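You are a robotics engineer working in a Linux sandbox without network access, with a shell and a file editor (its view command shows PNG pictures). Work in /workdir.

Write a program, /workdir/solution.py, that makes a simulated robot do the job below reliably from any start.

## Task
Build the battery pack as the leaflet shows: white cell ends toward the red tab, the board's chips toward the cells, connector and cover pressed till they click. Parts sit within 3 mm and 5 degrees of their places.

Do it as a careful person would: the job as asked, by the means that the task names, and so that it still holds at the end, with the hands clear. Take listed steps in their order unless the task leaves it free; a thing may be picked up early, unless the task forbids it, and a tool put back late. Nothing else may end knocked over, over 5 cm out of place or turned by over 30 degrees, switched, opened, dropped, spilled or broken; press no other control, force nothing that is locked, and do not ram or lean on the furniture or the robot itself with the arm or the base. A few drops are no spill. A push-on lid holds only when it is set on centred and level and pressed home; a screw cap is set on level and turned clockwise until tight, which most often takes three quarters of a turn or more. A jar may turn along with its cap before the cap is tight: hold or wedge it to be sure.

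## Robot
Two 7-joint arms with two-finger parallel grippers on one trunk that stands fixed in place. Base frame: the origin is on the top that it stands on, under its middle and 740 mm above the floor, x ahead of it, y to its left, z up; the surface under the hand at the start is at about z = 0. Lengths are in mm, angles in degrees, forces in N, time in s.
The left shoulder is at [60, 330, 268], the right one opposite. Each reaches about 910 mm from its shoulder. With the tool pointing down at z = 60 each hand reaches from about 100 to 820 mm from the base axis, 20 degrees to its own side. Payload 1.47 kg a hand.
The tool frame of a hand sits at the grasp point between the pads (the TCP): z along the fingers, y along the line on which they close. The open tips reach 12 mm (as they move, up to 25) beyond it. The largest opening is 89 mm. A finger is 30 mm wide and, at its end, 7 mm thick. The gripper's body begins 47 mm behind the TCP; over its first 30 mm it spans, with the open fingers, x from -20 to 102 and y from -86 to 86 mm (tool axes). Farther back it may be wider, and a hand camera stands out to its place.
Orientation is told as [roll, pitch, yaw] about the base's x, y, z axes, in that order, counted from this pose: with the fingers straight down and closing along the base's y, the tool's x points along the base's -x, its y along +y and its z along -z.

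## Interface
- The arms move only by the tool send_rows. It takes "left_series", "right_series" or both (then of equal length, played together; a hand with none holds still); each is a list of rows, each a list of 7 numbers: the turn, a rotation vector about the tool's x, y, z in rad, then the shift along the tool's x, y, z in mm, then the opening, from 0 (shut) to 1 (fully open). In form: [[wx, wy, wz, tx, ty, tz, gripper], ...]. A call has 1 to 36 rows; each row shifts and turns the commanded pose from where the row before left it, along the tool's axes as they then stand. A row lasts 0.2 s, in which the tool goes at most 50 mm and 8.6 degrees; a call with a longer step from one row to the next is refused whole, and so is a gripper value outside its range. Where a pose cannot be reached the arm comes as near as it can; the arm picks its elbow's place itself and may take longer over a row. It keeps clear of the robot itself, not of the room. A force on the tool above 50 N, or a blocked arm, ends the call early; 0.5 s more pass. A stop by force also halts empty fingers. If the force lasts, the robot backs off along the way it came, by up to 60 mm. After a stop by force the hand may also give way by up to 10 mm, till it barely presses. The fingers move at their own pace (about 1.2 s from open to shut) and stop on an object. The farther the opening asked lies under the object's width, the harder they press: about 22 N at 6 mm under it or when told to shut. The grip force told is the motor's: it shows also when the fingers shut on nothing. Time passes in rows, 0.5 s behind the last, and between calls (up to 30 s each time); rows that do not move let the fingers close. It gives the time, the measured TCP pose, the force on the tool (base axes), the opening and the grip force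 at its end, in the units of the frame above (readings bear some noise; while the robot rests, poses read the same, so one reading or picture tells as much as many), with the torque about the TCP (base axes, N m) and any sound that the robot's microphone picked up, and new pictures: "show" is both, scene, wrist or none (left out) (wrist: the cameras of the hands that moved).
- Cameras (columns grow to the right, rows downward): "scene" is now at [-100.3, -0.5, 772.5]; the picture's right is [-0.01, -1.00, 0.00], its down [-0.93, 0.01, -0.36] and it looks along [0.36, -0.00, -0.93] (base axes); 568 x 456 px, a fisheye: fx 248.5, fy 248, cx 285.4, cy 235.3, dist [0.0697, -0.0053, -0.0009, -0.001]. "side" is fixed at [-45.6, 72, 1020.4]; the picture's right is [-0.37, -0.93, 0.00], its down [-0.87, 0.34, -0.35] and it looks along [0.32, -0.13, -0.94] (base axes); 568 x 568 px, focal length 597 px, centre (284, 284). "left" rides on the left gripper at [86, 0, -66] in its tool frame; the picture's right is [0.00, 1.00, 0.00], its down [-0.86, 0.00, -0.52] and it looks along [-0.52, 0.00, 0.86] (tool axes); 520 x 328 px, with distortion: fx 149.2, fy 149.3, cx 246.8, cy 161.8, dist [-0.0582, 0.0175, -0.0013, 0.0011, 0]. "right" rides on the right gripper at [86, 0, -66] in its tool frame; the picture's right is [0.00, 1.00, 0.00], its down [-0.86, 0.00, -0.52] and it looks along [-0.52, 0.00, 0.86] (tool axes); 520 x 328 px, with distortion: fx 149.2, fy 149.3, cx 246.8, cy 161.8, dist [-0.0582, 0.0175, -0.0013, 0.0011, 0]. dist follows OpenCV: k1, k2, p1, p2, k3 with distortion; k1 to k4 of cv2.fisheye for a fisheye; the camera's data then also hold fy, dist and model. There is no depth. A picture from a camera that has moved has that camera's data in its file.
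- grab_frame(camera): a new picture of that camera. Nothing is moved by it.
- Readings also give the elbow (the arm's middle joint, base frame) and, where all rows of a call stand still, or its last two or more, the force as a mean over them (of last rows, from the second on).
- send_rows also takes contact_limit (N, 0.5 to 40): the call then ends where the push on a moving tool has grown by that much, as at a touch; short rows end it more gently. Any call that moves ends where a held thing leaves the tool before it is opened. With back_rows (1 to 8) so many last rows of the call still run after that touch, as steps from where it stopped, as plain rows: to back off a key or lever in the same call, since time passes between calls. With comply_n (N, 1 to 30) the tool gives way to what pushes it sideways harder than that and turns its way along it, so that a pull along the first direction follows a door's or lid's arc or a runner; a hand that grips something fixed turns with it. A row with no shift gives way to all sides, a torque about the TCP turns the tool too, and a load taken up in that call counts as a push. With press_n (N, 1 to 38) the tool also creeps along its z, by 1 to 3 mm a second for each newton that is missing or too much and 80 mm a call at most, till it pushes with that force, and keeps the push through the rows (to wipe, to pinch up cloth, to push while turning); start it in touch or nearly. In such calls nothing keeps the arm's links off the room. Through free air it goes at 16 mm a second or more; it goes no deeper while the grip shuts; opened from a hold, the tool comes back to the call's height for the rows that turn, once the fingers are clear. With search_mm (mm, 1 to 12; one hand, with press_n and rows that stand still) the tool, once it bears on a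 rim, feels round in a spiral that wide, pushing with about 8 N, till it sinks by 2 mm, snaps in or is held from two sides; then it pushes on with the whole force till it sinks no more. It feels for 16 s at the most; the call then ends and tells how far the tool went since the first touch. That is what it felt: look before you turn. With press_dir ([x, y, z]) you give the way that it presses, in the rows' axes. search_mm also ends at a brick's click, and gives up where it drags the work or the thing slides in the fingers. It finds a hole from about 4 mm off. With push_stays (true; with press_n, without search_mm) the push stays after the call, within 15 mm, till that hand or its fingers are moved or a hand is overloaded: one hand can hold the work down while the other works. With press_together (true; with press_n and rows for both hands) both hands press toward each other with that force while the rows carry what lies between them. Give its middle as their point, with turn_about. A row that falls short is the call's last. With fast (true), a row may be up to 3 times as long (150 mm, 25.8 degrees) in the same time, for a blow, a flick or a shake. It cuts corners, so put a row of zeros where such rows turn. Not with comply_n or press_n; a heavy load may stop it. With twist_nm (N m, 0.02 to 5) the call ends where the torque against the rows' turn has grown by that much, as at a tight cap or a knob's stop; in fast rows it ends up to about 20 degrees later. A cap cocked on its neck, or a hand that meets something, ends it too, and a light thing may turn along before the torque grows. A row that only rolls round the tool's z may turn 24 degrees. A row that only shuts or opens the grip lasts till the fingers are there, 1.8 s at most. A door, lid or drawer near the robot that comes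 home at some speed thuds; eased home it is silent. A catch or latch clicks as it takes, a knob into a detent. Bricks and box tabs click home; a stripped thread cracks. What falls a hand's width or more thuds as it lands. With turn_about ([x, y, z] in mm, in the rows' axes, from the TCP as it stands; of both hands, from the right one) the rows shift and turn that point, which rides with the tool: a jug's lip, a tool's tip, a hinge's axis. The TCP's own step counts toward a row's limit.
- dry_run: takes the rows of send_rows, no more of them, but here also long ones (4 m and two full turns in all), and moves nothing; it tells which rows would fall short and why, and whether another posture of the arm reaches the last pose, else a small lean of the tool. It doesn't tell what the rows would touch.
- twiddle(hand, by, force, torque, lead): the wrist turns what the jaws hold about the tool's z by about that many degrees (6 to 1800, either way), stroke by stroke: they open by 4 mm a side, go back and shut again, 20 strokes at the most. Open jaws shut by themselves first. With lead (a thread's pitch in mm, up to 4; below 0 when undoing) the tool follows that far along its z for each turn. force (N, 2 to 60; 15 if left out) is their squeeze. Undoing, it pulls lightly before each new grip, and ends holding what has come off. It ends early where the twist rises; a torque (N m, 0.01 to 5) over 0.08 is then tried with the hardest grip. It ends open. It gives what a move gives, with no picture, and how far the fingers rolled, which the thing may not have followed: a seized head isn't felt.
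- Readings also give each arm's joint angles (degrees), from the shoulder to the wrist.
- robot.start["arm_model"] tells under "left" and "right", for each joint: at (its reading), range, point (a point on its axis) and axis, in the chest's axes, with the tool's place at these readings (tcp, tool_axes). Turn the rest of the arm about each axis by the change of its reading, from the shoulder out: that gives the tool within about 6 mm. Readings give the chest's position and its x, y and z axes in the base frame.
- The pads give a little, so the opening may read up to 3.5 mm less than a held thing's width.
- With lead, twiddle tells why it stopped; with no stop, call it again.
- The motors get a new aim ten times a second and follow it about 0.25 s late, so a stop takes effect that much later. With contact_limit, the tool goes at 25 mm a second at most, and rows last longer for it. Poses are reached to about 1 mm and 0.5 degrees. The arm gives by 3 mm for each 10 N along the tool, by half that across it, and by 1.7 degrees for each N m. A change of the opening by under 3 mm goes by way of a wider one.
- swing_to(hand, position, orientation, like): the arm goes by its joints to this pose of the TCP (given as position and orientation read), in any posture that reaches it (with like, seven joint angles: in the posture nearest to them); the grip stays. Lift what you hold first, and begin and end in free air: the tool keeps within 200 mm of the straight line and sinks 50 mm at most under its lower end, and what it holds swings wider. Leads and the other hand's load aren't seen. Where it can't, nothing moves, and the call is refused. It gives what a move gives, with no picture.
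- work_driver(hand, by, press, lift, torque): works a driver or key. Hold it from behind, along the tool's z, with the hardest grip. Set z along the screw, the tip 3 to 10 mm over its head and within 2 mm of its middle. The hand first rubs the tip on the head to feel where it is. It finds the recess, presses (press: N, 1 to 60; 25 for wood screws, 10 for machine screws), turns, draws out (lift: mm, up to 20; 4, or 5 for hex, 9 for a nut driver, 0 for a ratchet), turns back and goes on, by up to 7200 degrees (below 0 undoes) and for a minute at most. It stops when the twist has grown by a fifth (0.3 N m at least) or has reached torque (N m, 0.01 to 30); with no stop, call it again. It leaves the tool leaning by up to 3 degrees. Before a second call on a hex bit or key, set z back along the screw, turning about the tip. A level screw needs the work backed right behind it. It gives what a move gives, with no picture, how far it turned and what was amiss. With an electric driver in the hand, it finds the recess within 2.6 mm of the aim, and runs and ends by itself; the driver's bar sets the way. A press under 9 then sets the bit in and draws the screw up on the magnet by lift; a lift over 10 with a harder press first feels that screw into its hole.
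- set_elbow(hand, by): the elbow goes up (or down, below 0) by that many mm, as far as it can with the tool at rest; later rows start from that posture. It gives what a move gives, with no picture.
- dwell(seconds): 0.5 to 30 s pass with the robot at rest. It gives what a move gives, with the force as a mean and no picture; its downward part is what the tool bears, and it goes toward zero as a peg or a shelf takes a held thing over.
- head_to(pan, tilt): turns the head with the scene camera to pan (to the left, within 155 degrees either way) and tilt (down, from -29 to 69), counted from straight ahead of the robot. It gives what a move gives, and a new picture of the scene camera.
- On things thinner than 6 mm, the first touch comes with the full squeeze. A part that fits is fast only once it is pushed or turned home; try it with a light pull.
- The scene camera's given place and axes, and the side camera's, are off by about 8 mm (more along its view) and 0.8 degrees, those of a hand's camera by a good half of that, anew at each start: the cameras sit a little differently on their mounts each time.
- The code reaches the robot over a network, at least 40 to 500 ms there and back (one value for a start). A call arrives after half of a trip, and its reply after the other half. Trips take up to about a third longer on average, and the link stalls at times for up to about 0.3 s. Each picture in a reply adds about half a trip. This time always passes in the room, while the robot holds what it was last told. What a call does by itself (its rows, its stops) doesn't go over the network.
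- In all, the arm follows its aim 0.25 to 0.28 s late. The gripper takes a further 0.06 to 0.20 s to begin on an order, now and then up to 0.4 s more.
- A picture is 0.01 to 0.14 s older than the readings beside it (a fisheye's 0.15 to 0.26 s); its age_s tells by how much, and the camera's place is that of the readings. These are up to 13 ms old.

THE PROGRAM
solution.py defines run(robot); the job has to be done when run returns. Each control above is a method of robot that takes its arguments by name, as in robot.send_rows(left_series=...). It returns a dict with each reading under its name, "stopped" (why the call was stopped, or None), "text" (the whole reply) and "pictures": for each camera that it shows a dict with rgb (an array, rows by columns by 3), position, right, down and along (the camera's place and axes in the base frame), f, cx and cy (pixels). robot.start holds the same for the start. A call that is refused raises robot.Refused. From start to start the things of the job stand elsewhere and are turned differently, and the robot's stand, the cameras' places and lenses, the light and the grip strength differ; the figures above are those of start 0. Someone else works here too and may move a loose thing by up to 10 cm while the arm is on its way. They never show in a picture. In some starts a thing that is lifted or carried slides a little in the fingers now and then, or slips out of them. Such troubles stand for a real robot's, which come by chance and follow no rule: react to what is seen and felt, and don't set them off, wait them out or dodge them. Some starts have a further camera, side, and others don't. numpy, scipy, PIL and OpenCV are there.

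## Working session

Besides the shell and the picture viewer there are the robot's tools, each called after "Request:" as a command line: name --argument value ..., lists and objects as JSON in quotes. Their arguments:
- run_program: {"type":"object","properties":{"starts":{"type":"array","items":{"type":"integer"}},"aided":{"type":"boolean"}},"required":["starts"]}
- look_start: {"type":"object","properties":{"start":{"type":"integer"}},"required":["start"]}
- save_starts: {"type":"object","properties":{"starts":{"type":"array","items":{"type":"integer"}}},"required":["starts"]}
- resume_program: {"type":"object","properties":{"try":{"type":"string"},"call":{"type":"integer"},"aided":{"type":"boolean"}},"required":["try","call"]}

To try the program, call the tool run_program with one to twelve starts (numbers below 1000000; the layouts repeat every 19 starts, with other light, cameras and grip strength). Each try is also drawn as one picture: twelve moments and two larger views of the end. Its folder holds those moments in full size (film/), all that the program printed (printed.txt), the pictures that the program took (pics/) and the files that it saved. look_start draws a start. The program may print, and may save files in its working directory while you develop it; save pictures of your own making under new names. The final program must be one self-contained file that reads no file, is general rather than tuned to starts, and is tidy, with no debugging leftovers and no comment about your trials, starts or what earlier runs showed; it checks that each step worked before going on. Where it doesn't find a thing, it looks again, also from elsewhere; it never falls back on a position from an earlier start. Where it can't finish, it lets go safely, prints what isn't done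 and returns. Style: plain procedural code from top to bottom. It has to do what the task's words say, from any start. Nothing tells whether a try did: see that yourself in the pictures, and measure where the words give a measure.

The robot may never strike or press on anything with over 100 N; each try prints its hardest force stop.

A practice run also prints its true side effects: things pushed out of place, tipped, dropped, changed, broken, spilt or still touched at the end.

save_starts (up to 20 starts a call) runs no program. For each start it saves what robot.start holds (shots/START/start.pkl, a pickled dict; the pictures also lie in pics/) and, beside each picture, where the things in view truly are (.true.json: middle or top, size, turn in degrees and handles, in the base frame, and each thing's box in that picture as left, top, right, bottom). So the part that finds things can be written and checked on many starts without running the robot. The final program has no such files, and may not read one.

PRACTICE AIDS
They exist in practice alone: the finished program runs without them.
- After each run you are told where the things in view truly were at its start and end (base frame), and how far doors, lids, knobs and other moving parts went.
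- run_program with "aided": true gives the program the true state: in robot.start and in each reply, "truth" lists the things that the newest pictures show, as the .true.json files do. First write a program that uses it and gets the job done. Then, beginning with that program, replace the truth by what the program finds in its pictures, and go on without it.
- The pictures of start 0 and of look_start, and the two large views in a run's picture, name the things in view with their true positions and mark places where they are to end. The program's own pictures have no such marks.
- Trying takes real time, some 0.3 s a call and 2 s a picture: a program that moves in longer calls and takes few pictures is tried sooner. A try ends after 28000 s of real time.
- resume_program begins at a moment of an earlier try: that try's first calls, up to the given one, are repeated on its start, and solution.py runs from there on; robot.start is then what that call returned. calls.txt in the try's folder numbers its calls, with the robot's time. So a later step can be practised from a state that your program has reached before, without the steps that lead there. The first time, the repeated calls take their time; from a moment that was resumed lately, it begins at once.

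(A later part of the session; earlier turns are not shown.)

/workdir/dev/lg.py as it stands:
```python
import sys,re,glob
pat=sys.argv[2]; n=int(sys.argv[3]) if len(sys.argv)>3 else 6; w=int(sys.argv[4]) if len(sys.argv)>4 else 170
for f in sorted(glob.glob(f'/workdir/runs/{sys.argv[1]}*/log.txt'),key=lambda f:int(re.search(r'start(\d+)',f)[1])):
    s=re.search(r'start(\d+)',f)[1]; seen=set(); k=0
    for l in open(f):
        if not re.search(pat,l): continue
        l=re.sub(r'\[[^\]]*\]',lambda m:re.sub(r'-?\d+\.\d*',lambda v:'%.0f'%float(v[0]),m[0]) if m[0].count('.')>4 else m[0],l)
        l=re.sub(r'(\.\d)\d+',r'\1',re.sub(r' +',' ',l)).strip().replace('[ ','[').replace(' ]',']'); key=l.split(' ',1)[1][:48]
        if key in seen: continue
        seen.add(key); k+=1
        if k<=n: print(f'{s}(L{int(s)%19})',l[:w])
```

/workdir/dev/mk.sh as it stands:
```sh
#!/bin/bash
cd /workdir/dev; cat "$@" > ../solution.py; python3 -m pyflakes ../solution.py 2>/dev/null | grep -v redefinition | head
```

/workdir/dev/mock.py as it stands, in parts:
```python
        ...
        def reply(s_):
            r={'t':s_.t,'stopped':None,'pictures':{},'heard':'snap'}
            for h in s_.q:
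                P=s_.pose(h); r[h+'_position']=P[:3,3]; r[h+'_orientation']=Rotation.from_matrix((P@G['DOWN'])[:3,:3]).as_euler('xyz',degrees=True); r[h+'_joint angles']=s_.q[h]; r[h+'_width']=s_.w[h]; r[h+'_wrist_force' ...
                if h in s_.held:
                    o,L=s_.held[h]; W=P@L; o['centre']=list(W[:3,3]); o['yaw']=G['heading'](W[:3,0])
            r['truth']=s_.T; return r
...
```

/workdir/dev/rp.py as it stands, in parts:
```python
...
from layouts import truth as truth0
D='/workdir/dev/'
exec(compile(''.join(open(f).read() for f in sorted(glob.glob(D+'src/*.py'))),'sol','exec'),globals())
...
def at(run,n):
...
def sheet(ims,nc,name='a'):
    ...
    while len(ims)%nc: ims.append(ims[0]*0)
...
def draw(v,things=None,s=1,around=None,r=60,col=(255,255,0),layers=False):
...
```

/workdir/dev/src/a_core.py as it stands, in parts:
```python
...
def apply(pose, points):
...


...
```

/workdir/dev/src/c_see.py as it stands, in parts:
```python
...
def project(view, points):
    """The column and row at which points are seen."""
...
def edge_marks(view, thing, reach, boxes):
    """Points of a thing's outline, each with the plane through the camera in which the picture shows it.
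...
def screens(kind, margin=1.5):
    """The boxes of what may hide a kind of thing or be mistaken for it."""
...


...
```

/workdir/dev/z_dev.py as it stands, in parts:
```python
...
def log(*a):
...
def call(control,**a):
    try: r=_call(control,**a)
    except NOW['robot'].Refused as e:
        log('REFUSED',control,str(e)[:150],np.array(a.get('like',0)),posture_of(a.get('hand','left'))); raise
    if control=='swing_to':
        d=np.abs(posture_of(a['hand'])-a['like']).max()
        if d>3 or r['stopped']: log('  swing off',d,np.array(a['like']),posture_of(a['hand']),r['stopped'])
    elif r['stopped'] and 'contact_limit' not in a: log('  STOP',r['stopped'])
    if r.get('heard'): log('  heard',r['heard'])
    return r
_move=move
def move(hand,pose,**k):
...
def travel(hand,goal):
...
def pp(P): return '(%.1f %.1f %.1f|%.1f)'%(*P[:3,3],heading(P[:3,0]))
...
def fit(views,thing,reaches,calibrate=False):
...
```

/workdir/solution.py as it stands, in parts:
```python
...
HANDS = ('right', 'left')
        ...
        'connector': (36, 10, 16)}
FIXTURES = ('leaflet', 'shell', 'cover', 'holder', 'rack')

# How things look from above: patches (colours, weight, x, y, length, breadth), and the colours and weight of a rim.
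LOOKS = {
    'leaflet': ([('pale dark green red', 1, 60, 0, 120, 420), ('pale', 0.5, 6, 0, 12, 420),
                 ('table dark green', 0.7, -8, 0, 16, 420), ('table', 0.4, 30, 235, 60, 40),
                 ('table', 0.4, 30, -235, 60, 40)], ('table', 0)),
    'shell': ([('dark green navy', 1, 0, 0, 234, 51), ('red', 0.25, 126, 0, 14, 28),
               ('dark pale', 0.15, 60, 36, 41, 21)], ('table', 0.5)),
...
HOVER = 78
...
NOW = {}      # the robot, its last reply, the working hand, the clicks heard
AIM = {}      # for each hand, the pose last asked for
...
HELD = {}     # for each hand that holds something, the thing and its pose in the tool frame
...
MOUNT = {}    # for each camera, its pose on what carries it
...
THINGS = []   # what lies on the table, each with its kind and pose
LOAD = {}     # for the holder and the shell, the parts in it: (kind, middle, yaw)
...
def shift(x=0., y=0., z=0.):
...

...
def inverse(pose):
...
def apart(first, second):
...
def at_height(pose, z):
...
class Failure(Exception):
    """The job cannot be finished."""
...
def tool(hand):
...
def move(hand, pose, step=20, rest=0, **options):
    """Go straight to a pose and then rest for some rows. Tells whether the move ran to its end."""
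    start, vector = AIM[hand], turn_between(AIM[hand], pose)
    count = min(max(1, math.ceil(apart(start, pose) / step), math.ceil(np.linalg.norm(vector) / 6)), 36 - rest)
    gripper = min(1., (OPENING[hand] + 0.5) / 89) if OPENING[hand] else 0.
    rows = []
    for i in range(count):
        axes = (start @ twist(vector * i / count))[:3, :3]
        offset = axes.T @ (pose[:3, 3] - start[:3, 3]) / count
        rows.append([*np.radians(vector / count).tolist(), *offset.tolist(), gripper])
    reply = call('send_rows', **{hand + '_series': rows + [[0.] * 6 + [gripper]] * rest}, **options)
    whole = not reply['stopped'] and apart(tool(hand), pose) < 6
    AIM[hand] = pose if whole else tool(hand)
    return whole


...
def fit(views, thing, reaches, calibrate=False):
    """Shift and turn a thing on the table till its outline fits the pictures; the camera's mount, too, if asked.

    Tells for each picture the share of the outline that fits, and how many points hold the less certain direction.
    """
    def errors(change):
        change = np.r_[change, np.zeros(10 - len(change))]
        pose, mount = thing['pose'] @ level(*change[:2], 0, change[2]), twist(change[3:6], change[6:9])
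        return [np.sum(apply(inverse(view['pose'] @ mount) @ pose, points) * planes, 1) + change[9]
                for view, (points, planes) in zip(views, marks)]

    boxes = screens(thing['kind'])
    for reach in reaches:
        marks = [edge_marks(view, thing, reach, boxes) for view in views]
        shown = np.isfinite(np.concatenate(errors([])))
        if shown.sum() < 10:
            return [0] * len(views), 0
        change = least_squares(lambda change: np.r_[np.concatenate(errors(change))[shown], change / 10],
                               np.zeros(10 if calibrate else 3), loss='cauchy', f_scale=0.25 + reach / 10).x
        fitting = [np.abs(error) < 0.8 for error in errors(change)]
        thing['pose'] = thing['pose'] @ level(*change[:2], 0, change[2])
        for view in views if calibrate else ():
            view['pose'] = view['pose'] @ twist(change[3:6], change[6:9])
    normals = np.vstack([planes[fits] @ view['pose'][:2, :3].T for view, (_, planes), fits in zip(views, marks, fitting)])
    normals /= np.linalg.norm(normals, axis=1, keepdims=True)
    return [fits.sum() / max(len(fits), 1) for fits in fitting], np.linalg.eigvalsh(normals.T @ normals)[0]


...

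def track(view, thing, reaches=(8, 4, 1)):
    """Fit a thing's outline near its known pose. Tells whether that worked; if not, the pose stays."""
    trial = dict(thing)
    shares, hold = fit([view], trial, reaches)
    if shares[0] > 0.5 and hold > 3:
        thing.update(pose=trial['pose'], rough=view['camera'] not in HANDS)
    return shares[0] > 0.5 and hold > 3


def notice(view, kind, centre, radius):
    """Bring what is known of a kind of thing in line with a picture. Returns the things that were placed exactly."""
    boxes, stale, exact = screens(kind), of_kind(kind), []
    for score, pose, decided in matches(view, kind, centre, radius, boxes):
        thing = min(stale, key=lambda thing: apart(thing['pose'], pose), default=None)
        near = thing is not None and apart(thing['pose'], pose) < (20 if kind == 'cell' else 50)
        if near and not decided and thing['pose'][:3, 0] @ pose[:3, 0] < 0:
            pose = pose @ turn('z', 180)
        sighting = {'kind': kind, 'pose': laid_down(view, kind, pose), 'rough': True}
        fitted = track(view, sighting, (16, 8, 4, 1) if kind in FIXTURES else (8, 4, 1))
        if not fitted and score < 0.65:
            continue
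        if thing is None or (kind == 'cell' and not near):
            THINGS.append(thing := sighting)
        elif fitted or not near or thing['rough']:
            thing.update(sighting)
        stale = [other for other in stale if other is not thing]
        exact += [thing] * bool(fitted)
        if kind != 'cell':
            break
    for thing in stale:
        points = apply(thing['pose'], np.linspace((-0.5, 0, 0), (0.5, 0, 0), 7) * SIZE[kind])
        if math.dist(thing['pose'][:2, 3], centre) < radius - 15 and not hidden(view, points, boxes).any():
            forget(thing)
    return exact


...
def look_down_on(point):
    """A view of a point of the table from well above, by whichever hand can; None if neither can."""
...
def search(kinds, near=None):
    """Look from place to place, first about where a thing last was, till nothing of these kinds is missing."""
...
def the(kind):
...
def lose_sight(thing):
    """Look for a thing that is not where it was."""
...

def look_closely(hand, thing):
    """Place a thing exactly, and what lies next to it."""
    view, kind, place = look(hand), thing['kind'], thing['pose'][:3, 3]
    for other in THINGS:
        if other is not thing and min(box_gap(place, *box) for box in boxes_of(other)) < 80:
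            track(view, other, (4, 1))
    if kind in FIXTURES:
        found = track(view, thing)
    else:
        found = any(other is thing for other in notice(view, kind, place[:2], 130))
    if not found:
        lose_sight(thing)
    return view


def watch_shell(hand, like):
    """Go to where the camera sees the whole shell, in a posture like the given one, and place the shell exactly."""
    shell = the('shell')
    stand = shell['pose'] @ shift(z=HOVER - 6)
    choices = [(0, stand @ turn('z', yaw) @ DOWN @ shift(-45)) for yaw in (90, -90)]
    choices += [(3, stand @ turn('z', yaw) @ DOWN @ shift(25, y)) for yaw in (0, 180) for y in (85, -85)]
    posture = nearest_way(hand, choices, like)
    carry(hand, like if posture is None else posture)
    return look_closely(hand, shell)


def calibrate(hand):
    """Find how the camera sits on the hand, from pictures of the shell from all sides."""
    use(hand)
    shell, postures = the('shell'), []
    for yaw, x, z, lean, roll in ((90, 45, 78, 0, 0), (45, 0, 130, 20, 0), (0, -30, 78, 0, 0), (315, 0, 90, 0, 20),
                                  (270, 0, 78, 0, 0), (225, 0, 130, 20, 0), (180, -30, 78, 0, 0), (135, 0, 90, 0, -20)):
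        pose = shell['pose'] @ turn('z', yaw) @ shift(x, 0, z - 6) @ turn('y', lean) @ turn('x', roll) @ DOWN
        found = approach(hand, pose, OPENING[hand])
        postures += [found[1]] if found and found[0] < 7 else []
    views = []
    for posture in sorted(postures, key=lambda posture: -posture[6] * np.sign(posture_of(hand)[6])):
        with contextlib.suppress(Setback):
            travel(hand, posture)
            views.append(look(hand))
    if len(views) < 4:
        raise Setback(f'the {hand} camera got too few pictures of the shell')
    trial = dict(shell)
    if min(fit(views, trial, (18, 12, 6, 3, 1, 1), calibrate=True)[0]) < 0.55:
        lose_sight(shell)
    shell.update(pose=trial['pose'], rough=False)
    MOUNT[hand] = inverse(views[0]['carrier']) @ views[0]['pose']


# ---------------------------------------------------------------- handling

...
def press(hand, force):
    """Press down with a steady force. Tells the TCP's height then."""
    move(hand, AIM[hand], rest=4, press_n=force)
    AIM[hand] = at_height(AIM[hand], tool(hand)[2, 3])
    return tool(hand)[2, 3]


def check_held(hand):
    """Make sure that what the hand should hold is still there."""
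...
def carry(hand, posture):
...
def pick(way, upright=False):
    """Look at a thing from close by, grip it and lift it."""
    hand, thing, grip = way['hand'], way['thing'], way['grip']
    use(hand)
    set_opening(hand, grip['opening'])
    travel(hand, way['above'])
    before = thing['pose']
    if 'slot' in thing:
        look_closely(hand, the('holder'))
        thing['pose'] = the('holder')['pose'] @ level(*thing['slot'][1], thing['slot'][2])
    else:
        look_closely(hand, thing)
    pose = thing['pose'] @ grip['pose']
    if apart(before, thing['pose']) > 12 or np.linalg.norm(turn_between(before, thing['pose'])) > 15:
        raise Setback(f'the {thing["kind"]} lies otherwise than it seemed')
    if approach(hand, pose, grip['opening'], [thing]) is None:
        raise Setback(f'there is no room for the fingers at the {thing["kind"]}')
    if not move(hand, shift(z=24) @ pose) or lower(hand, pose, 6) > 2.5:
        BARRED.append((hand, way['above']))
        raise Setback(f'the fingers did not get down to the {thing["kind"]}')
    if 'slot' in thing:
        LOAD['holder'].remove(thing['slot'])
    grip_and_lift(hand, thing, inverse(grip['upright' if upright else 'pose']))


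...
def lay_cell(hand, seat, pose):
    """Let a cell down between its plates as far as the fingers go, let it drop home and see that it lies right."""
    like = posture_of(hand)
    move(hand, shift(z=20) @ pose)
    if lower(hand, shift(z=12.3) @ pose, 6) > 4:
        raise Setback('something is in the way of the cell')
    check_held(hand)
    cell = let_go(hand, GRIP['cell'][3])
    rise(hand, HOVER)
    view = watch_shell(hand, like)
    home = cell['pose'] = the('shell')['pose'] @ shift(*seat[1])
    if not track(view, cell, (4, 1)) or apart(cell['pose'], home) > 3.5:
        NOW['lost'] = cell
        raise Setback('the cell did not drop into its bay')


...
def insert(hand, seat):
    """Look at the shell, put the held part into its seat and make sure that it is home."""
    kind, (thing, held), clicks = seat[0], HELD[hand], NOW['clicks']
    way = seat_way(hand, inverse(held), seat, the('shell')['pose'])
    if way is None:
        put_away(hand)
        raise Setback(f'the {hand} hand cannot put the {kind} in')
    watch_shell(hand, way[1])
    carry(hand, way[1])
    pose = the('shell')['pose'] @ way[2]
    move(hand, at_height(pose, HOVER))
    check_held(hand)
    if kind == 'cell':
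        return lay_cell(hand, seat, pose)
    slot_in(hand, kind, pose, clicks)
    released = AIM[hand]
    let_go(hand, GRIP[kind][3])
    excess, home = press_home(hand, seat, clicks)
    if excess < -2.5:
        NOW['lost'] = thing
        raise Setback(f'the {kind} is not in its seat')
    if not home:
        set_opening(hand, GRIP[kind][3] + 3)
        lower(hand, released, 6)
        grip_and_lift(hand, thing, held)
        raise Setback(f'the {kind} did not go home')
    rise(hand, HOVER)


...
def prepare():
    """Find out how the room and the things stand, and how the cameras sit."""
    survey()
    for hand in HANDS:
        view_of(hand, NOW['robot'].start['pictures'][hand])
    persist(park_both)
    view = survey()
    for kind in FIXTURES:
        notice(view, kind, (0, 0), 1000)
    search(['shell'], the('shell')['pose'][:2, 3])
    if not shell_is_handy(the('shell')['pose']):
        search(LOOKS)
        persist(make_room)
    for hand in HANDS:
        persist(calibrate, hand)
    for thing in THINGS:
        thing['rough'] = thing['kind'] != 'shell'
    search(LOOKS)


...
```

```bash
cd /workdir/dev; cat > ed.py <<'E'
def sub(f,a,b,n=1):
    p='/workdir/dev/'+(f if f.endswith('.py') else 'src/'+{'a':'a_core','b':'b_move','c':'c_see','d':'d_plan','e':'e_job'}[f]+'.py'); s=open(p).read()
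    assert s.count(a)>=1,(f,a[:60]); assert n==0 or s.count(a)==n,(f,a[:60],s.count(a)); open(p,'w').write(s.replace(a,b))
E
python3 - <<'E'
from ed import sub
sub('b',"""    whole = not reply['stopped'] and apart(tool(hand), pose) < 6
    AIM[hand] = pose if whole else tool(hand)
    return whole
""","""    miss = math.inf if reply['stopped'] else apart(tool(hand), pose)
    AIM[hand] = pose if miss < 2 else tool(hand)
    return miss < 6
""")
sub('c',"return [fits.sum() / max(len(fits), 1) for fits in fitting]","return [(fits.sum() + 3) / (len(fits) + 3) for fits in fitting]")
sub('c','''def track(view, thing, reaches=(8, 4, 1)):
    """Fit a thing's outline near its known pose. Tells whether that worked; if not, the pose stays."""
    trial = dict(thing)
    shares, hold = fit([view], trial, reaches)
    if shares[0] > 0.5 and hold > 3:
        thing.update(pose=trial['pose'], rough=view['camera'] not in HANDS)
    return shares[0] > 0.5 and hold > 3
''','''def track(views, thing, reaches=(8, 4, 1), least=0.5):
    """Fit a thing's outline near its known pose. Tells whether that worked; if not, the pose stays."""
    trial = dict(thing)
    shares, hold = fit(views, trial, reaches)
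    if min(shares) < least or hold < 3:
        return False
    thing.update(pose=trial['pose'], rough=views[0]['camera'] not in HANDS)
    return True
''')
sub('c',"track(view, sighting,","track([view], sighting,")
sub('e','''def look_closely(hand, thing):
    """Place a thing exactly, and what lies next to it."""''','''def look_closely(hand, thing, earlier=()):
    """Place a thing exactly, and what lies next to it; a fixture has to fit the earlier views as well."""''')
sub('e',"track(view, other, (4, 1))","track([view], other, (4, 1))")
sub('e',"found = track(view, thing)","found = track([*earlier, view], thing)")
sub('e','''def watch_shell(hand, like):
    """Go to where the camera sees the whole shell, in a posture like the given one, and place the shell exactly."""
    shell = the('shell')
    stand = shell['pose'] @ shift(z=HOVER - 6)
''','''def look_at_whole(hand, thing, like):
    """Go to where the camera sees all of the shell or cover, in a posture like the given one, and place it exactly."""
    stand = at_height(thing['pose'], HOVER)
''')
sub('e',"    return look_closely(hand, shell)\n","    return look_closely(hand, thing)\n")
sub('e',"""    trial = dict(shell)
    if min(fit(views, trial, (18, 12, 6, 3, 1, 1), calibrate=True)[0]) < 0.55:
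        lose_sight(shell)
    shell.update(pose=trial['pose'], rough=False)
    MOUNT[hand] = inverse(views[0]['carrier']) @ views[0]['pose']
""","""    trial = dict(shell)
    shares, hold = fit(views, trial, (18, 12, 6, 3, 1, 1), calibrate=True)
    if min(shares) < 0.55 or hold < 50:
        lose_sight(shell)
    shell.update(pose=trial['pose'], rough=False)
    MOUNT[hand] = inverse(views[0]['carrier']) @ views[0]['pose']
    return views
""")
sub('e',"at_height(AIM[hand], tool(hand)[2, 3])\n","at_height(AIM[hand], tool(hand)[2, 3] - 0.3 * force)\n")
sub('e',"""    travel(hand, way['above'])
    before = thing['pose']
""","""    before = thing['pose']
    views = [look_at_whole(hand, thing, way['above'])] if thing['kind'] in FIXTURES else []
    travel(hand, way['above'])
""")
sub('e',"        look_closely(hand, thing)\n    pose","        look_closely(hand, thing, views)\n    pose")
sub('e',"view = watch_shell(hand, like)","view = look_at_whole(hand, the('shell'), like)")
sub('e',"track(view, cell, (4, 1))","track([view], cell, (4, 1))")
sub('e',"""    watch_shell(hand, way[1])
    carry(hand, way[1])
    pose = the('shell')['pose'] @ way[2]
    move(hand, at_height(pose, HOVER))
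    check_held(hand)
""","""    view = look_at_whole(hand, the('shell'), way[1])
    carry(hand, way[1])
    move(hand, at_height(the('shell')['pose'] @ way[2], HOVER))
    check_held(hand)
    look_closely(hand, the('shell'), [view])
    pose = the('shell')['pose'] @ way[2]
""")
sub('e',"""        search(LOOKS)
        persist(make_room)
    for hand in HANDS:
        persist(calibrate, hand)
    for thing in THINGS:
        thing['rough'] = thing['kind'] != 'shell'
    search(LOOKS)
""","""        search(LOOSE)
        persist(make_room)
    track([view for hand in HANDS for view in persist(calibrate, hand)], the('leaflet'), (32, 16, 8, 4, 1), least=0)
    for thing in THINGS:
        thing['rough'] = thing['kind'] not in ('shell', 'leaflet')
    search(LOOSE)
""")
sub('a',"FIXTURES = ('leaflet', 'shell', 'cover', 'holder', 'rack')\n","FIXTURES = ('leaflet', 'shell', 'cover', 'holder', 'rack')\nLOOSE = ('shell', 'cover', 'holder', 'rack', 'cell', 'connector')\n")
sub('z_dev.py',"    if r.get('heard'): log('  heard',r['heard'])\n","    if r.get('heard'): log('  heard',r['heard'])\n    if 'press_n' in a and not NOW.get('shown'): NOW['shown']=1; log('TEXT',repr(r['text']))\n")
open('z_dev.py','a').write('''
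_recover=recover
def recover():
    t=NOW.get('lost'); n=len(LOAD['holder']); _recover()
    if t and t['kind'] in('plate','board') and len(LOAD['holder'])==n:
        log('LOSTPART',t['kind'],pp(t['pose'])); look_down_on(t['pose'][:2,3]); raise Failure('lost part')
_persist=persist
def persist(step,*a):
    try: return _persist(step,*a)
    except Failure as e:
        log('FAILURE',e)
        if step is not fill or HELD: raise
''')
E
./mk.sh src/*.py z_dev.py; python3 -c "import ast;ast.parse(open('../solution.py').read())"
```

```text
(no output)
```

Request:
run_program --starts '[59,60,61,63,67,70]'

```text
start 59: the program ran to its end; ended at 628 s after 416 calls; force stops 0; side effects: none; picture: runs/016_start59/film.png
truly, at the start (base frame, mm): battery shell middle [372.0, -119.0, 6.0], turned -96.0 degrees; battery cell middle [221.0, -78.0, 9.0], turned 46.0 degrees; battery cell middle [250.0, 43.0, 9.0], turned -56.0 degrees; battery cell middle [190.0, 220.0, 9.0], turned 45.0 degrees; battery cell middle [488.0, 162.0, 9.0], turned 4.0 degrees; battery cell middle [480.0, 291.0, 9.0], turned 172.0 degrees; battery cell middle [293.0, 341.0, 9.0], turned -32.0 degrees; contact plate middle [373.0, -343.0, 13.0], turned -124.0 degrees; contact plate middle [351.0, -376.0, 13.0], turned -124.0 degrees; contact plate middle [329.0, -409.0, 13.0], turned -124.0 degrees; contact plate middle [307.0, -443.0, 13.0], turned -124.0 degrees; protection board middle [394.0, -429.0, 13.0], turned -124.0 degrees; connector block middle [276.0, -198.0, 8.0], turned -123.0 degrees; battery cover middle [472.0, -97.0, 10.0], turned -92.0 degrees; slotted plate holder middle [361.0, -407.0, 5.0], turned -124.0 degrees; leaflet middle [622.0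, -126.0, 133.0], turned -88.0 degrees
truly, at the end (base frame, mm): battery shell middle [347.0, -185.0, 6.0], turned -94.0 degrees; battery cell middle [324.0, -175.0, 12.0], turned -94.0 degrees; battery cell middle [351.0, -103.0, 12.0], turned -94.0 degrees; battery cell middle [330.0, -101.0, 12.0], turned -94.0 degrees; battery cell middle [346.0, -177.0, 12.0], turned -94.0 degrees; battery cell middle [341.0, -250.0, 12.0], turned -94.0 degrees; battery cell middle [319.0, -249.0, 12.0], turned -94.0 degrees; contact plate middle [344.0, -65.0, 12.0], turned -94.0 degrees; contact plate middle [338.0, -139.0, 12.0], turned -94.0 degrees; contact plate middle [332.0, -212.0, 12.0], turned -94.0 degrees; contact plate middle [326.0, -286.0, 12.0], turned -94.0 degrees; protection board middle [359.0, -177.0, 12.0], turned -94.0 degrees; connector block middle [371.0, -238.0, 11.0], turned -94.0 degrees; battery cover middle [337.0, -176.0, 16.0], turned -94.0 degrees

start 60: the program ran to its end; ended at 629 s after 369 calls; force stops 0; side effects: none; picture: runs/016_start60/film.png
truly, at the start (base frame, mm): battery shell middle [373.0, 4.0, 6.0], turned -94.0 degrees; battery cell middle [376.0, 186.0, 9.0], turned 174.0 degrees; battery cell middle [238.0, 154.0, 9.0], turned -108.0 degrees; battery cell middle [634.0, 347.0, 9.0], turned 134.0 degrees; battery cell middle [400.0, 433.0, 9.0], turned 55.0 degrees; battery cell middle [295.0, 37.0, 9.0], turned 83.0 degrees; battery cell middle [528.0, 318.0, 9.0], turned -172.0 degrees; contact plate middle [287.0, -195.0, 13.0], turned -108.0 degrees; contact plate middle [275.0, -233.0, 13.0], turned -108.0 degrees; contact plate middle [262.0, -271.0, 13.0], turned -108.0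 degrees; contact plate middle [250.0, -309.0, 13.0], turned -108.0 degrees; protection board middle [330.0, -272.0, 13.0], turned -108.0 degrees; connector block middle [539.0, -230.0, 8.0], turned -50.0 degrees; battery cover middle [470.0, 42.0, 10.0], turned -92.0 degrees; leaflet middle [618.0, 30.0, 133.0], turned -91.0 degrees; ribbed cell holder middle [370.0, 302.0, 4.0], turned -90.0 degrees
truly, at the end (base frame, mm): battery shell middle [374.0, 5.0, 6.0], turned -94.0 degrees; battery cell middle [346.0, -59.0, 12.0], turned -94.0 degrees; battery cell middle [350.0, 15.0, 12.0], turned -94.0 degrees; battery cell middle [367.0, -60.0, 12.0], turned -94.0 degrees; battery cell middle [356.0, 88.0, 12.0], turned -94.0 degrees; battery cell middle [378.0, 87.0, 12.0], turned -94.0 degrees; battery cell middle [373.0, 13.0, 12.0], turned -94.0 degrees; contact plate middle [359.0, -23.0, 12.0], turned 86.0 degrees; contact plate middle [365.0, 51.0, 12.0], turned 86.0 degrees; contact plate middle [370.0, 124.0, 12.0], turned -94.0 degrees; contact plate middle [353.0, -97.0, 12.0], turned 86.0 degrees; protection board middle [386.0, 13.0, 12.0], turned -94.0 degrees; connector block middle [399.0, -49.0, 11.0], turned 86.0 degrees; battery cover middle [364.0, 14.0, 16.0], turned -94.0 degrees

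start 61: the program ran to its end; ended at 711 s after 388 calls; force stops 0; side effects: none; picture: runs/016_start61/film.png
truly, at the start (base frame, mm): battery shell middle [352.0, 16.0, 6.0], turned -95.0 degrees; battery cell middle [154.0, 198.0, 9.0], turned -122.0 degrees; battery cell middle [229.0, 140.0, 9.0], turned 91.0 degrees; battery cell middle [503.0, 311.0, 9.0], turned -170.0 degrees; battery cell middle [486.0, 163.0, 9.0], turned -138.0 degrees; battery cell middle [254.0, 22.0, 9.0], turned 8.0 degrees; battery cell middle [418.0, 207.0, 13.0], turned -90.0 degrees; contact plate middle [257.0, -245.0, 13.0], turned -97.0 degrees; contact plate middle [252.0, -285.0, 13.0], turned -97.0 degrees; contact plate middle [247.0, -325.0, 13.0], turned -97.0 degrees; contact plate middle [242.0, -364.0, 13.0], turned -97.0 degrees; protection board middle [314.0, -313.0, 13.0], turned -97.0 degrees; connector block middle [189.0, -94.0, 8.0], turned 109.0 degrees; battery cover middle [472.0, -11.0, 10.0], turned -93.0 degrees; ribbed cell holder middle [370.0, 252.0, 4.0], turned -90.0 degrees; leaflet middle [629.0, -8.0, 133.0], turned -90.0 degrees
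truly, at the end (base frame, mm): battery shell middle [353.0, 20.0, 6.0], turned -95.0 degrees; battery cell middle [329.0, 30.0, 12.0], turned -95.0 degrees; battery cell middle [351.0, 28.0, 12.0], turned -94.0 degrees; battery cell middle [357.0, 102.0, 12.0], turned -94.0 degrees; battery cell middle [323.0, -44.0, 12.0], turned -95.0 degrees; battery cell middle [335.0, 104.0, 12.0], turned -94.0 degrees; battery cell middle [346.0, -46.0, 12.0], turned -95.0 degrees; contact plate middle [349.0, 140.0, 12.0], turned -94.0 degrees; contact plate middle [343.0, 66.0, 12.0], turned -94.0 degrees; contact plate middle [338.0, -8.0, 12.0], turned -94.0 degrees; contact plate middle [332.0, -81.0, 12.0], turned -94.0 degrees; protection board middle [364.0, 27.0, 12.0], turned -95.0 degrees; connector block middle [376.0, -34.0, 11.0], turned 85.0 degrees; battery cover middle [342.0, 29.0, 16.0], turned -94.0 degrees

start 63: the program ran to its end; ended at 666 s after 378 calls; force stops 0; side effects: none; picture: runs/016_start63/film.png
truly, at the start (base frame, mm): battery shell middle [351.0, -24.0, 6.0], turned -87.0 degrees; battery cell middle [368.0, 413.0, 9.0], turned -58.0 degrees; battery cell middle [254.0, -71.0, 9.0], turned -81.0 degrees; battery cell middle [218.0, 123.0, 9.0], turned 96.0 degrees; battery cell middle [431.0, 225.0, 12.0], turned 135.0 degrees; battery cell middle [285.0, 333.0, 12.0], turned -29.0 degrees; battery cell middle [135.0, 197.0, 9.0], turned -134.0 degrees; contact plate middle [329.0, -224.0, 13.0], turned -87.0 degrees; contact plate middle [332.0, -264.0, 13.0], turned -87.0 degrees; contact plate middle [334.0, -304.0, 13.0], turned -87.0 degrees; contact plate middle [337.0, -344.0, 13.0], turned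 -87.0 degrees; protection board middle [398.0, -280.0, 13.0], turned -87.0 degrees; connector block middle [164.0, -173.0, 8.0], turned 142.0 degrees; battery cover middle [440.0, -52.0, 10.0], turned -89.0 degrees; ribbed cell holder middle [354.0, 235.0, 4.0], turned -97.0 degrees; leaflet middle [617.0, 15.0, 133.0], turned -88.0 degrees
truly, at the end (base frame, mm): battery shell middle [352.0, -23.0, 6.0], turned -88.0 degrees; battery cell middle [327.0, -16.0, 12.0], turned -88.0 degrees; battery cell middle [324.0, 59.0, 12.0], turned -87.0 degrees; battery cell middle [346.0, 60.0, 12.0], turned -87.0 degrees; battery cell middle [350.0, -15.0, 12.0], turned -88.0 degrees; battery cell middle [353.0, -89.0, 12.0], turned -88.0 degrees; battery cell middle [331.0, -90.0, 12.0], turned -88.0 degrees; contact plate middle [333.0, 95.0, 12.0], turned -87.0 degrees; contact plate middle [337.0, 22.0, 12.0], turned 93.0 degrees; contact plate middle [340.0, -52.0, 12.0], turned -88.0 degrees; contact plate middle [343.0, -126.0, 12.0], turned -87.0 degrees; protection board middle [362.0, -14.0, 12.0], turned -88.0 degrees; connector block middle [382.0, -73.0, 11.0], turned 93.0 degrees; battery cover middle [341.0, -15.0, 16.0], turned -87.0 degrees

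start 67: the program ran to its end; ended at 726 s after 450 calls; force stops 0; side effects: none; picture: runs/016_start67/film.png
truly, at the start (base frame, mm): battery shell middle [218.0, -85.0, 6.0], turned 74.0 degrees; battery cell middle [459.0, 326.0, 9.0], turned -37.0 degrees; battery cell middle [498.0, 237.0, 9.0], turned -19.0 degrees; battery cell middle [108.0, 206.0, 9.0], turned -71.0 degrees; battery cell middle [184.0, 119.0, 9.0], turned 57.0 degrees; battery cell middle [324.0, 212.0, 14.0], turned 102.0 degrees; battery cell middle [246.0, 321.0, 9.0], turned -6.0 degrees; contact plate middle [324.0, -293.0, 13.0], turned -73.0 degrees; contact plate middle [335.0, -331.0, 13.0], turned -73.0 degrees; contact plate middle [346.0, -370.0, 13.0], turned -73.0 degrees; contact plate middle [358.0, -408.0, 13.0], turned -73.0 degrees; protection board middle [403.0, -332.0, 13.0], turned -73.0 degrees; connector block middle [217.0, -282.0, 8.0], turned 54.0 degrees; battery cover middle [378.0, -85.0, 10.0], turned 95.0 degrees; leaflet middle [579.0, -58.0, 133.0], turned -90.0 degrees; ribbed cell holder middle [320.0, 202.0, 4.0], turned -90.0 degrees
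truly, at the end (base frame, mm): battery shell middle [219.0, -86.0, 6.0], turned 75.0 degrees; battery cell middle [221.0, -172.0, 12.0], turned 75.0 degrees; battery cell middle [199.0, -166.0, 12.0], turned 75.0 degrees; battery cell middle [260.0, -30.0, 12.0], turned 75.0 degrees; battery cell middle [219.0, -96.0, 12.0], turned 75.0 degrees; battery cell middle [239.0, -24.0, 12.0], turned 75.0 degrees; battery cell middle [241.0, -101.0, 12.0], turned 75.0 degrees; contact plate middle [201.0, -205.0, 12.0], turned 75.0 degrees; contact plate middle [259.0, 9.0, 12.0], turned 75.0 degrees; contact plate middle [239.0, -62.0, 12.0], turned 75.0 degrees; contact plate middle [220.0, -134.0, 12.0], turned 75.0 degrees; protection board middle [207.0, -92.0, 12.0], turned 75.0 degrees; connector block middle [206.0, -29.0, 11.0], turned -105.0 degrees; battery cover middle [227.0, -98.0, 16.0], turned 75.0 degrees

start 70: the program ran to its end; ended at 531 s after 340 calls; force stops 0; side effects: none; picture: runs/016_start70/film.png
truly, at the start (base frame, mm): battery shell middle [208.0, 96.0, 6.0], turned -136.0 degrees; battery cell middle [353.0, 356.0, 13.0], turned 121.0 degrees; battery cell middle [519.0, 379.0, 9.0], turned -35.0 degrees; battery cell middle [437.0, 326.0, 9.0], turned 28.0 degrees; battery cell middle [269.0, 221.0, 9.0], turned -145.0 degrees; battery cell middle [165.0, 389.0, 9.0], turned -11.0 degrees; battery cell middle [48.0, 229.0, 9.0], turned 62.0 degrees; contact plate middle [323.0, -104.0, 13.0], turned -101.0 degrees; contact plate middle [316.0, -143.0, 13.0], turned -101.0 degrees; contact plate middle [308.0, -182.0, 13.0], turned -101.0 degrees; contact plate middle [301.0, -222.0, 13.0], turned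 -101.0 degrees; protection board middle [376.0, -175.0, 13.0], turned -101.0 degrees; connector block middle [226.0, -169.0, 8.0], turned 131.0 degrees; battery cover middle [384.0, 92.0, 10.0], turned -95.0 degrees; leaflet middle [569.0, 67.0, 133.0], turned -88.0 degrees; ribbed cell holder middle [320.0, 352.0, 4.0], turned -90.0 degrees
truly, at the end (base frame, mm): battery shell middle [209.0, 95.0, 6.0], turned -135.0 degrees; battery cell middle [353.0, 356.0, 13.0], turned 121.0 degrees; battery cell middle [251.0, 170.0, 12.0], turned -135.0 degrees; battery cell middle [279.0, 21.0, 9.0], turned -139.0 degrees; battery cell middle [266.0, 155.0, 12.0], turned -135.0 degrees; battery cell middle [165.0, 389.0, 9.0], turned -11.0 degrees; battery cell middle [48.0, 229.0, 9.0], turned 62.0 degrees; contact plate middle [285.0, 188.0, 12.0], turned 45.0 degrees; contact plate middle [232.0, 137.0, 12.0], turned -135.0 degrees; contact plate middle [179.0, 85.0, 12.0], turned 45.0 degrees; contact plate middle [127.0, 32.0, 12.0], turned -135.0 degrees; protection board middle [223.0, 94.0, 12.0], turned -135.0 degrees; connector block middle [226.0, -169.0, 8.0], turned 131.0 degrees; battery cover middle [384.0, 92.0, 10.0], turned -95.0 degrees
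Stopped: the left arm finds no way. Not built in: cell, cell, cell, cell, cell, connector, cover
```

```bash
cd /workdir/dev; python3 lg.py 016 "SETBACK|REFUSED|STOP|FAILURE|LOST|no travel" 14 150; grep -h TEXT ../runs/016_start59/log.txt | cut -c1-900
```

```text
59(L2) 50.1 SETBACK the shell was not where it was last seen #14
59(L2) 515.4 SETBACK the cell was not where it was last seen #90
60(L3) 415.0 SETBACK there is no room for the fingers at the cell #59
60(L3) 423.5 SETBACK the cell lies otherwise than it seemed #60
60(L3) 494.3 SETBACK the cell was not where it was last seen #71
61(L4) 384.0 SETBACK the cell was not where it was last seen #49
61(L4) 391.8 SETBACK the fingers did not get down to the cell #50
61(L4) 517.9 SETBACK the cell lies otherwise than it seemed #67
61(L4) 634.7 SETBACK the shell was not where it was last seen #84
63(L6) 442.2 SETBACK the cell was not where it was last seen #59
63(L6) 447.2 SETBACK the cell lies otherwise than it seemed #60
63(L6) 447.2 REFUSED swing_to it found no way there; nothing moved [82 23 -0 113 0 44 126] [82 25 -1 110 0 45 124]
63(L6) 447.2 SETBACK the right arm finds no way #60
63(L6) 447.2 no travel right [82 25 -1 110 0 45 124] [82 23 -0 113 0 44 126] [217 17 44 217 19 45]
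63(L6) 501.0 SETBACK the right arm finds no way #66
63(L6) 501.0 no travel right [61 41 4 63 -14 73 85] [59 25 25 112 -15 45 136] [157 33 185 217 19 45]
63(L6) 542.4 SETBACK the right arm finds no way #71
63(L6) 542.4 no travel right [65 -15 3 125 1 70 97] [41 32 45 112 -30 49 146] [155 60 212 218 19 45]
67(L10) 136.2 SETBACK the fingers did not get down to the plate #29
67(L10) 356.6 SETBACK the cell was not where it was last seen #50
67(L10) 492.6 REFUSED swing_to it found no way there; nothing moved [86 28 -6 104 16 55 141] [46 -15 0 161 0 34 -118]
67(L10) 500.0 SETBACK the right arm finds no way #71
67(L10) 500.0 no travel right [80 10 1 125 -0 45 108] [86 28 -6 104 16 55 141] [273 28 87 273 14 33]
67(L10) 505.4 no travel right [83 10 0 125 -0 45 130] [64 29 20 105 1 53 151] [274 18 88 273 14 33]
67(L10) 510.0 no travel right [84 10 -0 125 -0 45 143] [84 20 -0 118 0 42 154] [274 16 87 275 18 36]
67(L10) 566.7 SETBACK the shell was not where it was last seen #77
70(L13) 57.2 REFUSED swing_to it found no way there; nothing moved [8 -62 44 173 63 65 -86] [113 -28 -64 158 -39 42 -142]
70(L13) 60.6 SETBACK the left arm finds no way #14
70(L13) 60.6 no travel left [102 -41 -42 149 -29 67 -146] [8 -62 44 173 63 65 -86] [254 130 184 247 22 114]
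70(L13) 380.6 SETBACK the cell did not drop into its bay #51
70(L13) 401.3 SETBACK the cell is not in the hand #53
70(L13) 402.6 STOP stopped in row 3 (right hand): the held thing left the tool; the commanded pose is now the measured one
70(L13) 434.0 SETBACK something is in the way of the cell #57
70(L13) 438.4 SETBACK the left arm finds no way #57
70(L13) 438.4 no travel left [-5 -42 35 169 -53 -12 42] [-53 -56 70 163 -119 -63 100] [147 49 195 224 74 49]
70(L13) 449.9 SETBACK something is in the way of the cell #59
70(L13) 461.8 SETBACK something is in the way of the cell #61
70(L13) 474.1 SETBACK something is in the way of the cell #63
70(L13) 478.8 SETBACK the left arm finds no way #63
70(L13) 478.8 no travel left [-5 -38 34 167 -60 -10 48] [-50 -48 69 162 -124 -56 106] [138 52 172 224 74 49]
 160.3 TEXT "t: 160.3\nleft_position: [354.9, 329.9, 498.7]\nleft_orientation: [0.1, 0.2, -107.9]\nleft_wrist_force: [-0.3, 0.5, 0.9]\nleft_mean force: [0.2, -0.14, 0.12]\nleft_moment: [-0.03, -0.03, -0.03]\nleft_width: 88.9\nleft_grasp_force: 0.1\nleft_joint angles: [0.6, -25.2, -0.3, 95.3, -0.3, 109.8, 72.3]\nleft_elbow: [-17.1, 330.4, 555.5]\nright_position: [340.7, -63.8, 36.3]\nright_orientation: [0.2, 0.0, 176.1]\nright_wrist_force: [-1.9, -1.8, 5.5]\nright_mean force: [-1.59, -1.34, 4.62]\nright_moment: [-0.04, 0.03, 0.0]\nright_width: 3.1\nright_grasp_force: 17.6\nright_joint angles: [36.7, 6.8, 6.6, 146.2, -1.9, 27.3, 48.8]\nright_elbow: [127.4, -274.5, 554.4]\nright joints allow a turn about the tool's z of: [130.0, -230.0]\nchest position: [-0.0, 0.2, 268.0]\nchest axes: [[1.0, 0.0, 0.0001], [0.0, 1.0, 0.0], [-0.0001, 0.0, 1.0]]\nhead pan, tilt: [-0.1, 68.7]"
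```

View /workdir/runs/016_start60/film.png

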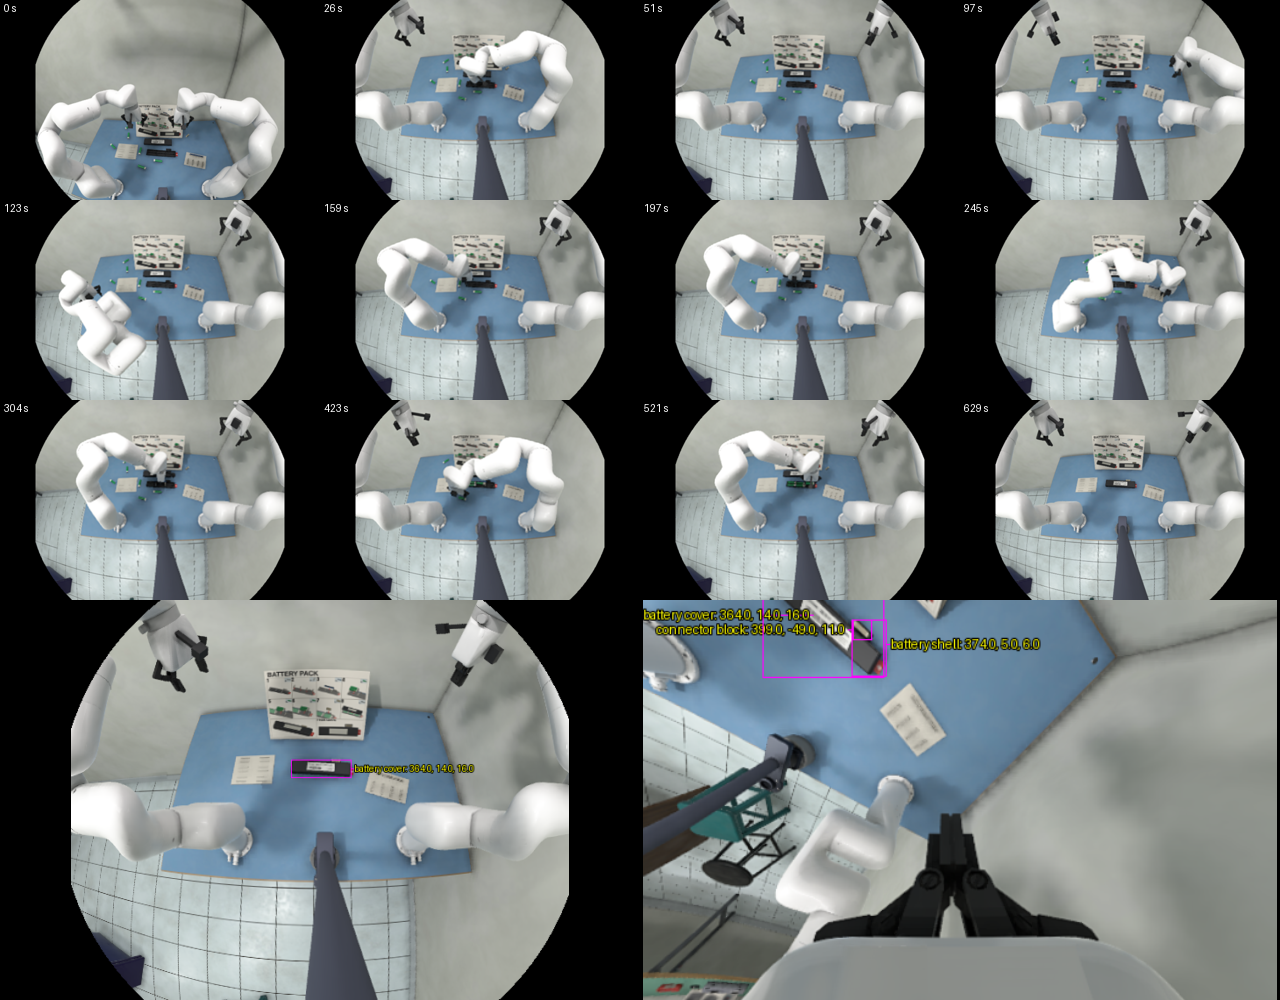

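```bash
cd /workdir/dev; export OMP_NUM_THREADS=1; for p in 59:90 60:71 61:49 63:59 67:50 61:84 67:77 70:51; do s=${p%:*}; n=${p#*:}; echo "== $p"; grep -B7 -m1 "SETBACK.*#$n$" ../runs/016_start$s/log.txt | grep -v "swing off" | cut -c1-125 | sed 's/  */ /g'; done
```

```text
== 59:90
 506.0 fit #89 shell (336.7 -174.8 6.0|-94.2) d (-0.3 -0.0 0.0|0.0) [92] 20
 506.0 fit #89 cell (340.6 -249.5 12.0|-94.7) d (0.2 0.8 0.0|-0.6) [98] 20
 506.0 fill DONE 10 cell
 506.0 pick cell right cost 4.8 grip 0.0 (293.1 341.4 9.0|-31.9) [70.9 62.9 0. 44.6 -0. 72.4 12.8]
 515.4 fit #90 cell (293.2 340.9 9.0|-31.3) d (-0.3 -0.8 0.0|-2.3) [97] 23
 515.4 fit #90 cell (293.2 340.9 9.0|-31.3) d (-0.7 1.3 0.0|4.7) [97] 23
 515.4 search {} ce(293,341)
 515.4 SETBACK the cell was not where it was last seen #90
== 60:71
 494.3 fit #71 shell (363.5 11.9 6.0|-94.1) d (-0.1 -0.2 0.0|0.1) [87] 54
 494.3 fit #71 cover (469.6 41.4 9.5|88.3) d (-0.5 -0.0 0.0|0.1) [99] 53
 494.3 fit #71 rack (369.7 302.2 2.0|89.9) d (-0.7 0.3 0.0|-0.2) [99] 130
 494.3 fit #71 cell (377.0 185.5 9.0|173.4) d (-1.1 1.2 0.0|-0.7) [95] 16
 494.3 fit #71 cell (377.0 185.5 9.0|173.4) d (-7.6 -0.5 0.0|5.4) [95] 16
 494.3 fit #71 cell (366.7 211.9 9.0|75.1) d (2.9 -3.5 0.0|-20.9) [34] 8
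 494.3 search {} ce(377,186)
 494.3 SETBACK the cell was not where it was last seen #71
== 61:49
 384.0 fit #49 rack (369.5 252.0 2.0|90.2) d (-0.0 0.1 0.0|0.1) [100] 162
 384.0 fit #49 cell (486.1 163.5 9.0|-137.6) d (-1.7 0.5 0.0|-0.8) [100] 22
 384.0 fit #49 cell (418.0 219.0 13.0|90.3) d (0.4 0.0 0.0|0.1) [93] 23
 384.0 fit #49 cell (418.0 219.0 13.0|90.4) d (-1.8 -1.1 0.0|-5.6) [93] 23
 384.0 fit #49 cell (486.1 163.5 9.0|-137.6) d (-3.5 -0.3 0.0|-5.6) [100] 22
 384.0 fit #49 cell (416.9 197.1 13.0|-92.5) d (-4.8 11.6 0.0|39.5) [36] 0
 384.0 search {} ce(486,163) ce(229,140) ce(254,23) ce(154,199) ce(418,219)
 384.0 SETBACK the cell was not where it was last seen #49
== 63:59
 435.6 fit #58 cover (441.2 -52.4 9.5|91.1) d (-0.3 -0.4 0.0|-0.1) [96] 44
 435.6 fit #58 shell (340.5 -14.5 6.0|-87.5) d (-0.2 0.4 0.0|0.0) [96] 19
 435.6 fit #58 cell (349.9 -14.4 12.0|-87.5) d (0.3 0.9 0.0|0.0) [68] 23
 435.6 fill DONE 8 cell
 435.6 pick cell right cost 0.6 grip 0.0 (429.3 223.0 9.0|140.9) [56.3 47.9 -0. 71.5 0. 60.6 5.3]
 442.2 fit #59 rack (353.9 235.2 2.0|83.4) d (-0.2 -0.2 0.0|-0.0) [100] 142
 442.2 search {} ce(142,206) ce(285,331) ce(368,413)
 442.2 SETBACK the cell was not where it was last seen #59
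== 67:50
 356.6 fit #50 rack (319.2 200.8 2.0|90.2) d (-1.7 -0.4 0.0|-0.2) [100] 57
 356.6 fit #50 cell (459.2 325.9 9.0|-37.0) d (0.6 -1.3 0.0|2.0) [86] 23
 356.6 fit #50 cell (459.2 325.9 9.0|-37.0) d (-0.5 0.6 0.0|-1.0) [86] 23
 356.6 fit #50 cell (324.3 197.3 13.0|-77.9) d (-0.2 -11.8 0.0|-17.9) [83] 15
 356.6 fit #50 cell (329.2 221.0 13.0|34.8) d (-10.5 -2.1 0.0|-13.2) [37] 4
 356.6 search {'cell': -1} ce(184,118) ce(107,206) ce(324,197) ce(247,320) ce(459,326) ce(323,211)
 356.6 SETBACK the cell was not where it was last seen #50
== 61:84
 614.5 fit #81 connector (189.2 -93.8 8.0|109.3) d (-2.6 -0.7 0.0|1.3) [95] 12
 618.9 lower z 32.3 of 33.0 False
 626.2 fit #82 shell (342.4 29.6 6.0|-94.2) d (0.1 -0.1 0.0|0.2) [79] 21
 631.4 fit #83 shell (342.4 30.3 6.0|-94.2) d (-0.7 -0.0 0.0|0.0) [75 47] 25
 634.7 fit #84 shell (341.3 29.4 6.0|-94.6) d (2.1 1.1 0.0|1.4) [81] 55
 634.7 search {} sh(341,29)
 634.7 SETBACK the shell was not where it was last seen #84
== 67:77
 546.4 fit #73 cell (180.6 139.4 9.0|-71.7) d (-1.5 0.8 0.0|0.3) [98] 23
 550.4 lower z 27.1 of 27.0 False
 560.7 fit #75 shell (227.7 -96.5 6.0|74.7) d (0.0 -0.1 0.0|0.0) [80] 19
 563.9 fit #76 shell (227.7 -96.3 6.0|74.7) d (0.2 -0.0 0.0|-0.0) [79 40] 48
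 566.7 fit #77 shell (227.7 -97.0 6.0|74.8) d (0.9 2.3 0.0|-1.2) [71] 41
 566.7 search {} sh(228,-97)
 566.7 SETBACK the shell was not where it was last seen #77
== 70:51
 355.8 lower z 26.1 of 27.0 False
 366.4 fit #49 shell (206.5 108.1 6.0|-134.7) d (0.8 -0.1 0.0|0.3) [80] 33
 370.7 fit #50 shell (206.8 107.8 6.0|-134.9) d (-0.1 0.4 0.0|-0.2) [82 81] 44
 373.3 lower z 42.5 of 42.3 False
 380.6 fit #51 shell (206.4 108.4 6.0|-134.9) d (-0.1 -0.7 0.0|0.1) [82] 35
 380.6 fit #51 cell (249.7 169.7 12.0|-134.9) d (0.0 0.0 0.0|-0.0) [0] 0
 380.6 SETBACK the cell did not drop into its bay #51
```

```bash
cd /workdir/dev; export OMP_NUM_THREADS=1; cat >> rp.py <<'E'
def marks(im,v,t,s,reach=1):
    P,N=edge_marks(v,t,reach,screens(t['kind'])); W=apply(t['pose'],P); e=np.sum(apply(inverse(v['pose']),W)*N,1)
    for p,x in zip(project(v,W),e): cv2.circle(im,tuple(((p+.5)*s).astype(int)),1,(255,0,255) if np.isnan(x) else (255,255,0) if abs(x)<.8 else (255,0,0),-1)
    return im
E
python3 - <<'E'
from rp import *
ims=[]
for r,n in (('016_start61',83),('016_start67',76),('016_start70',51),('016_start63',59),('016_start61',49),('016_start67',50)):
    v=at(r,n); im=draw(v,[],1.25)
    if n in(83,76,51): marks(im,v,the('shell'),1.25)
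    ims.append(im)
sheet(ims,2)
E
```

```text
(no output)
```

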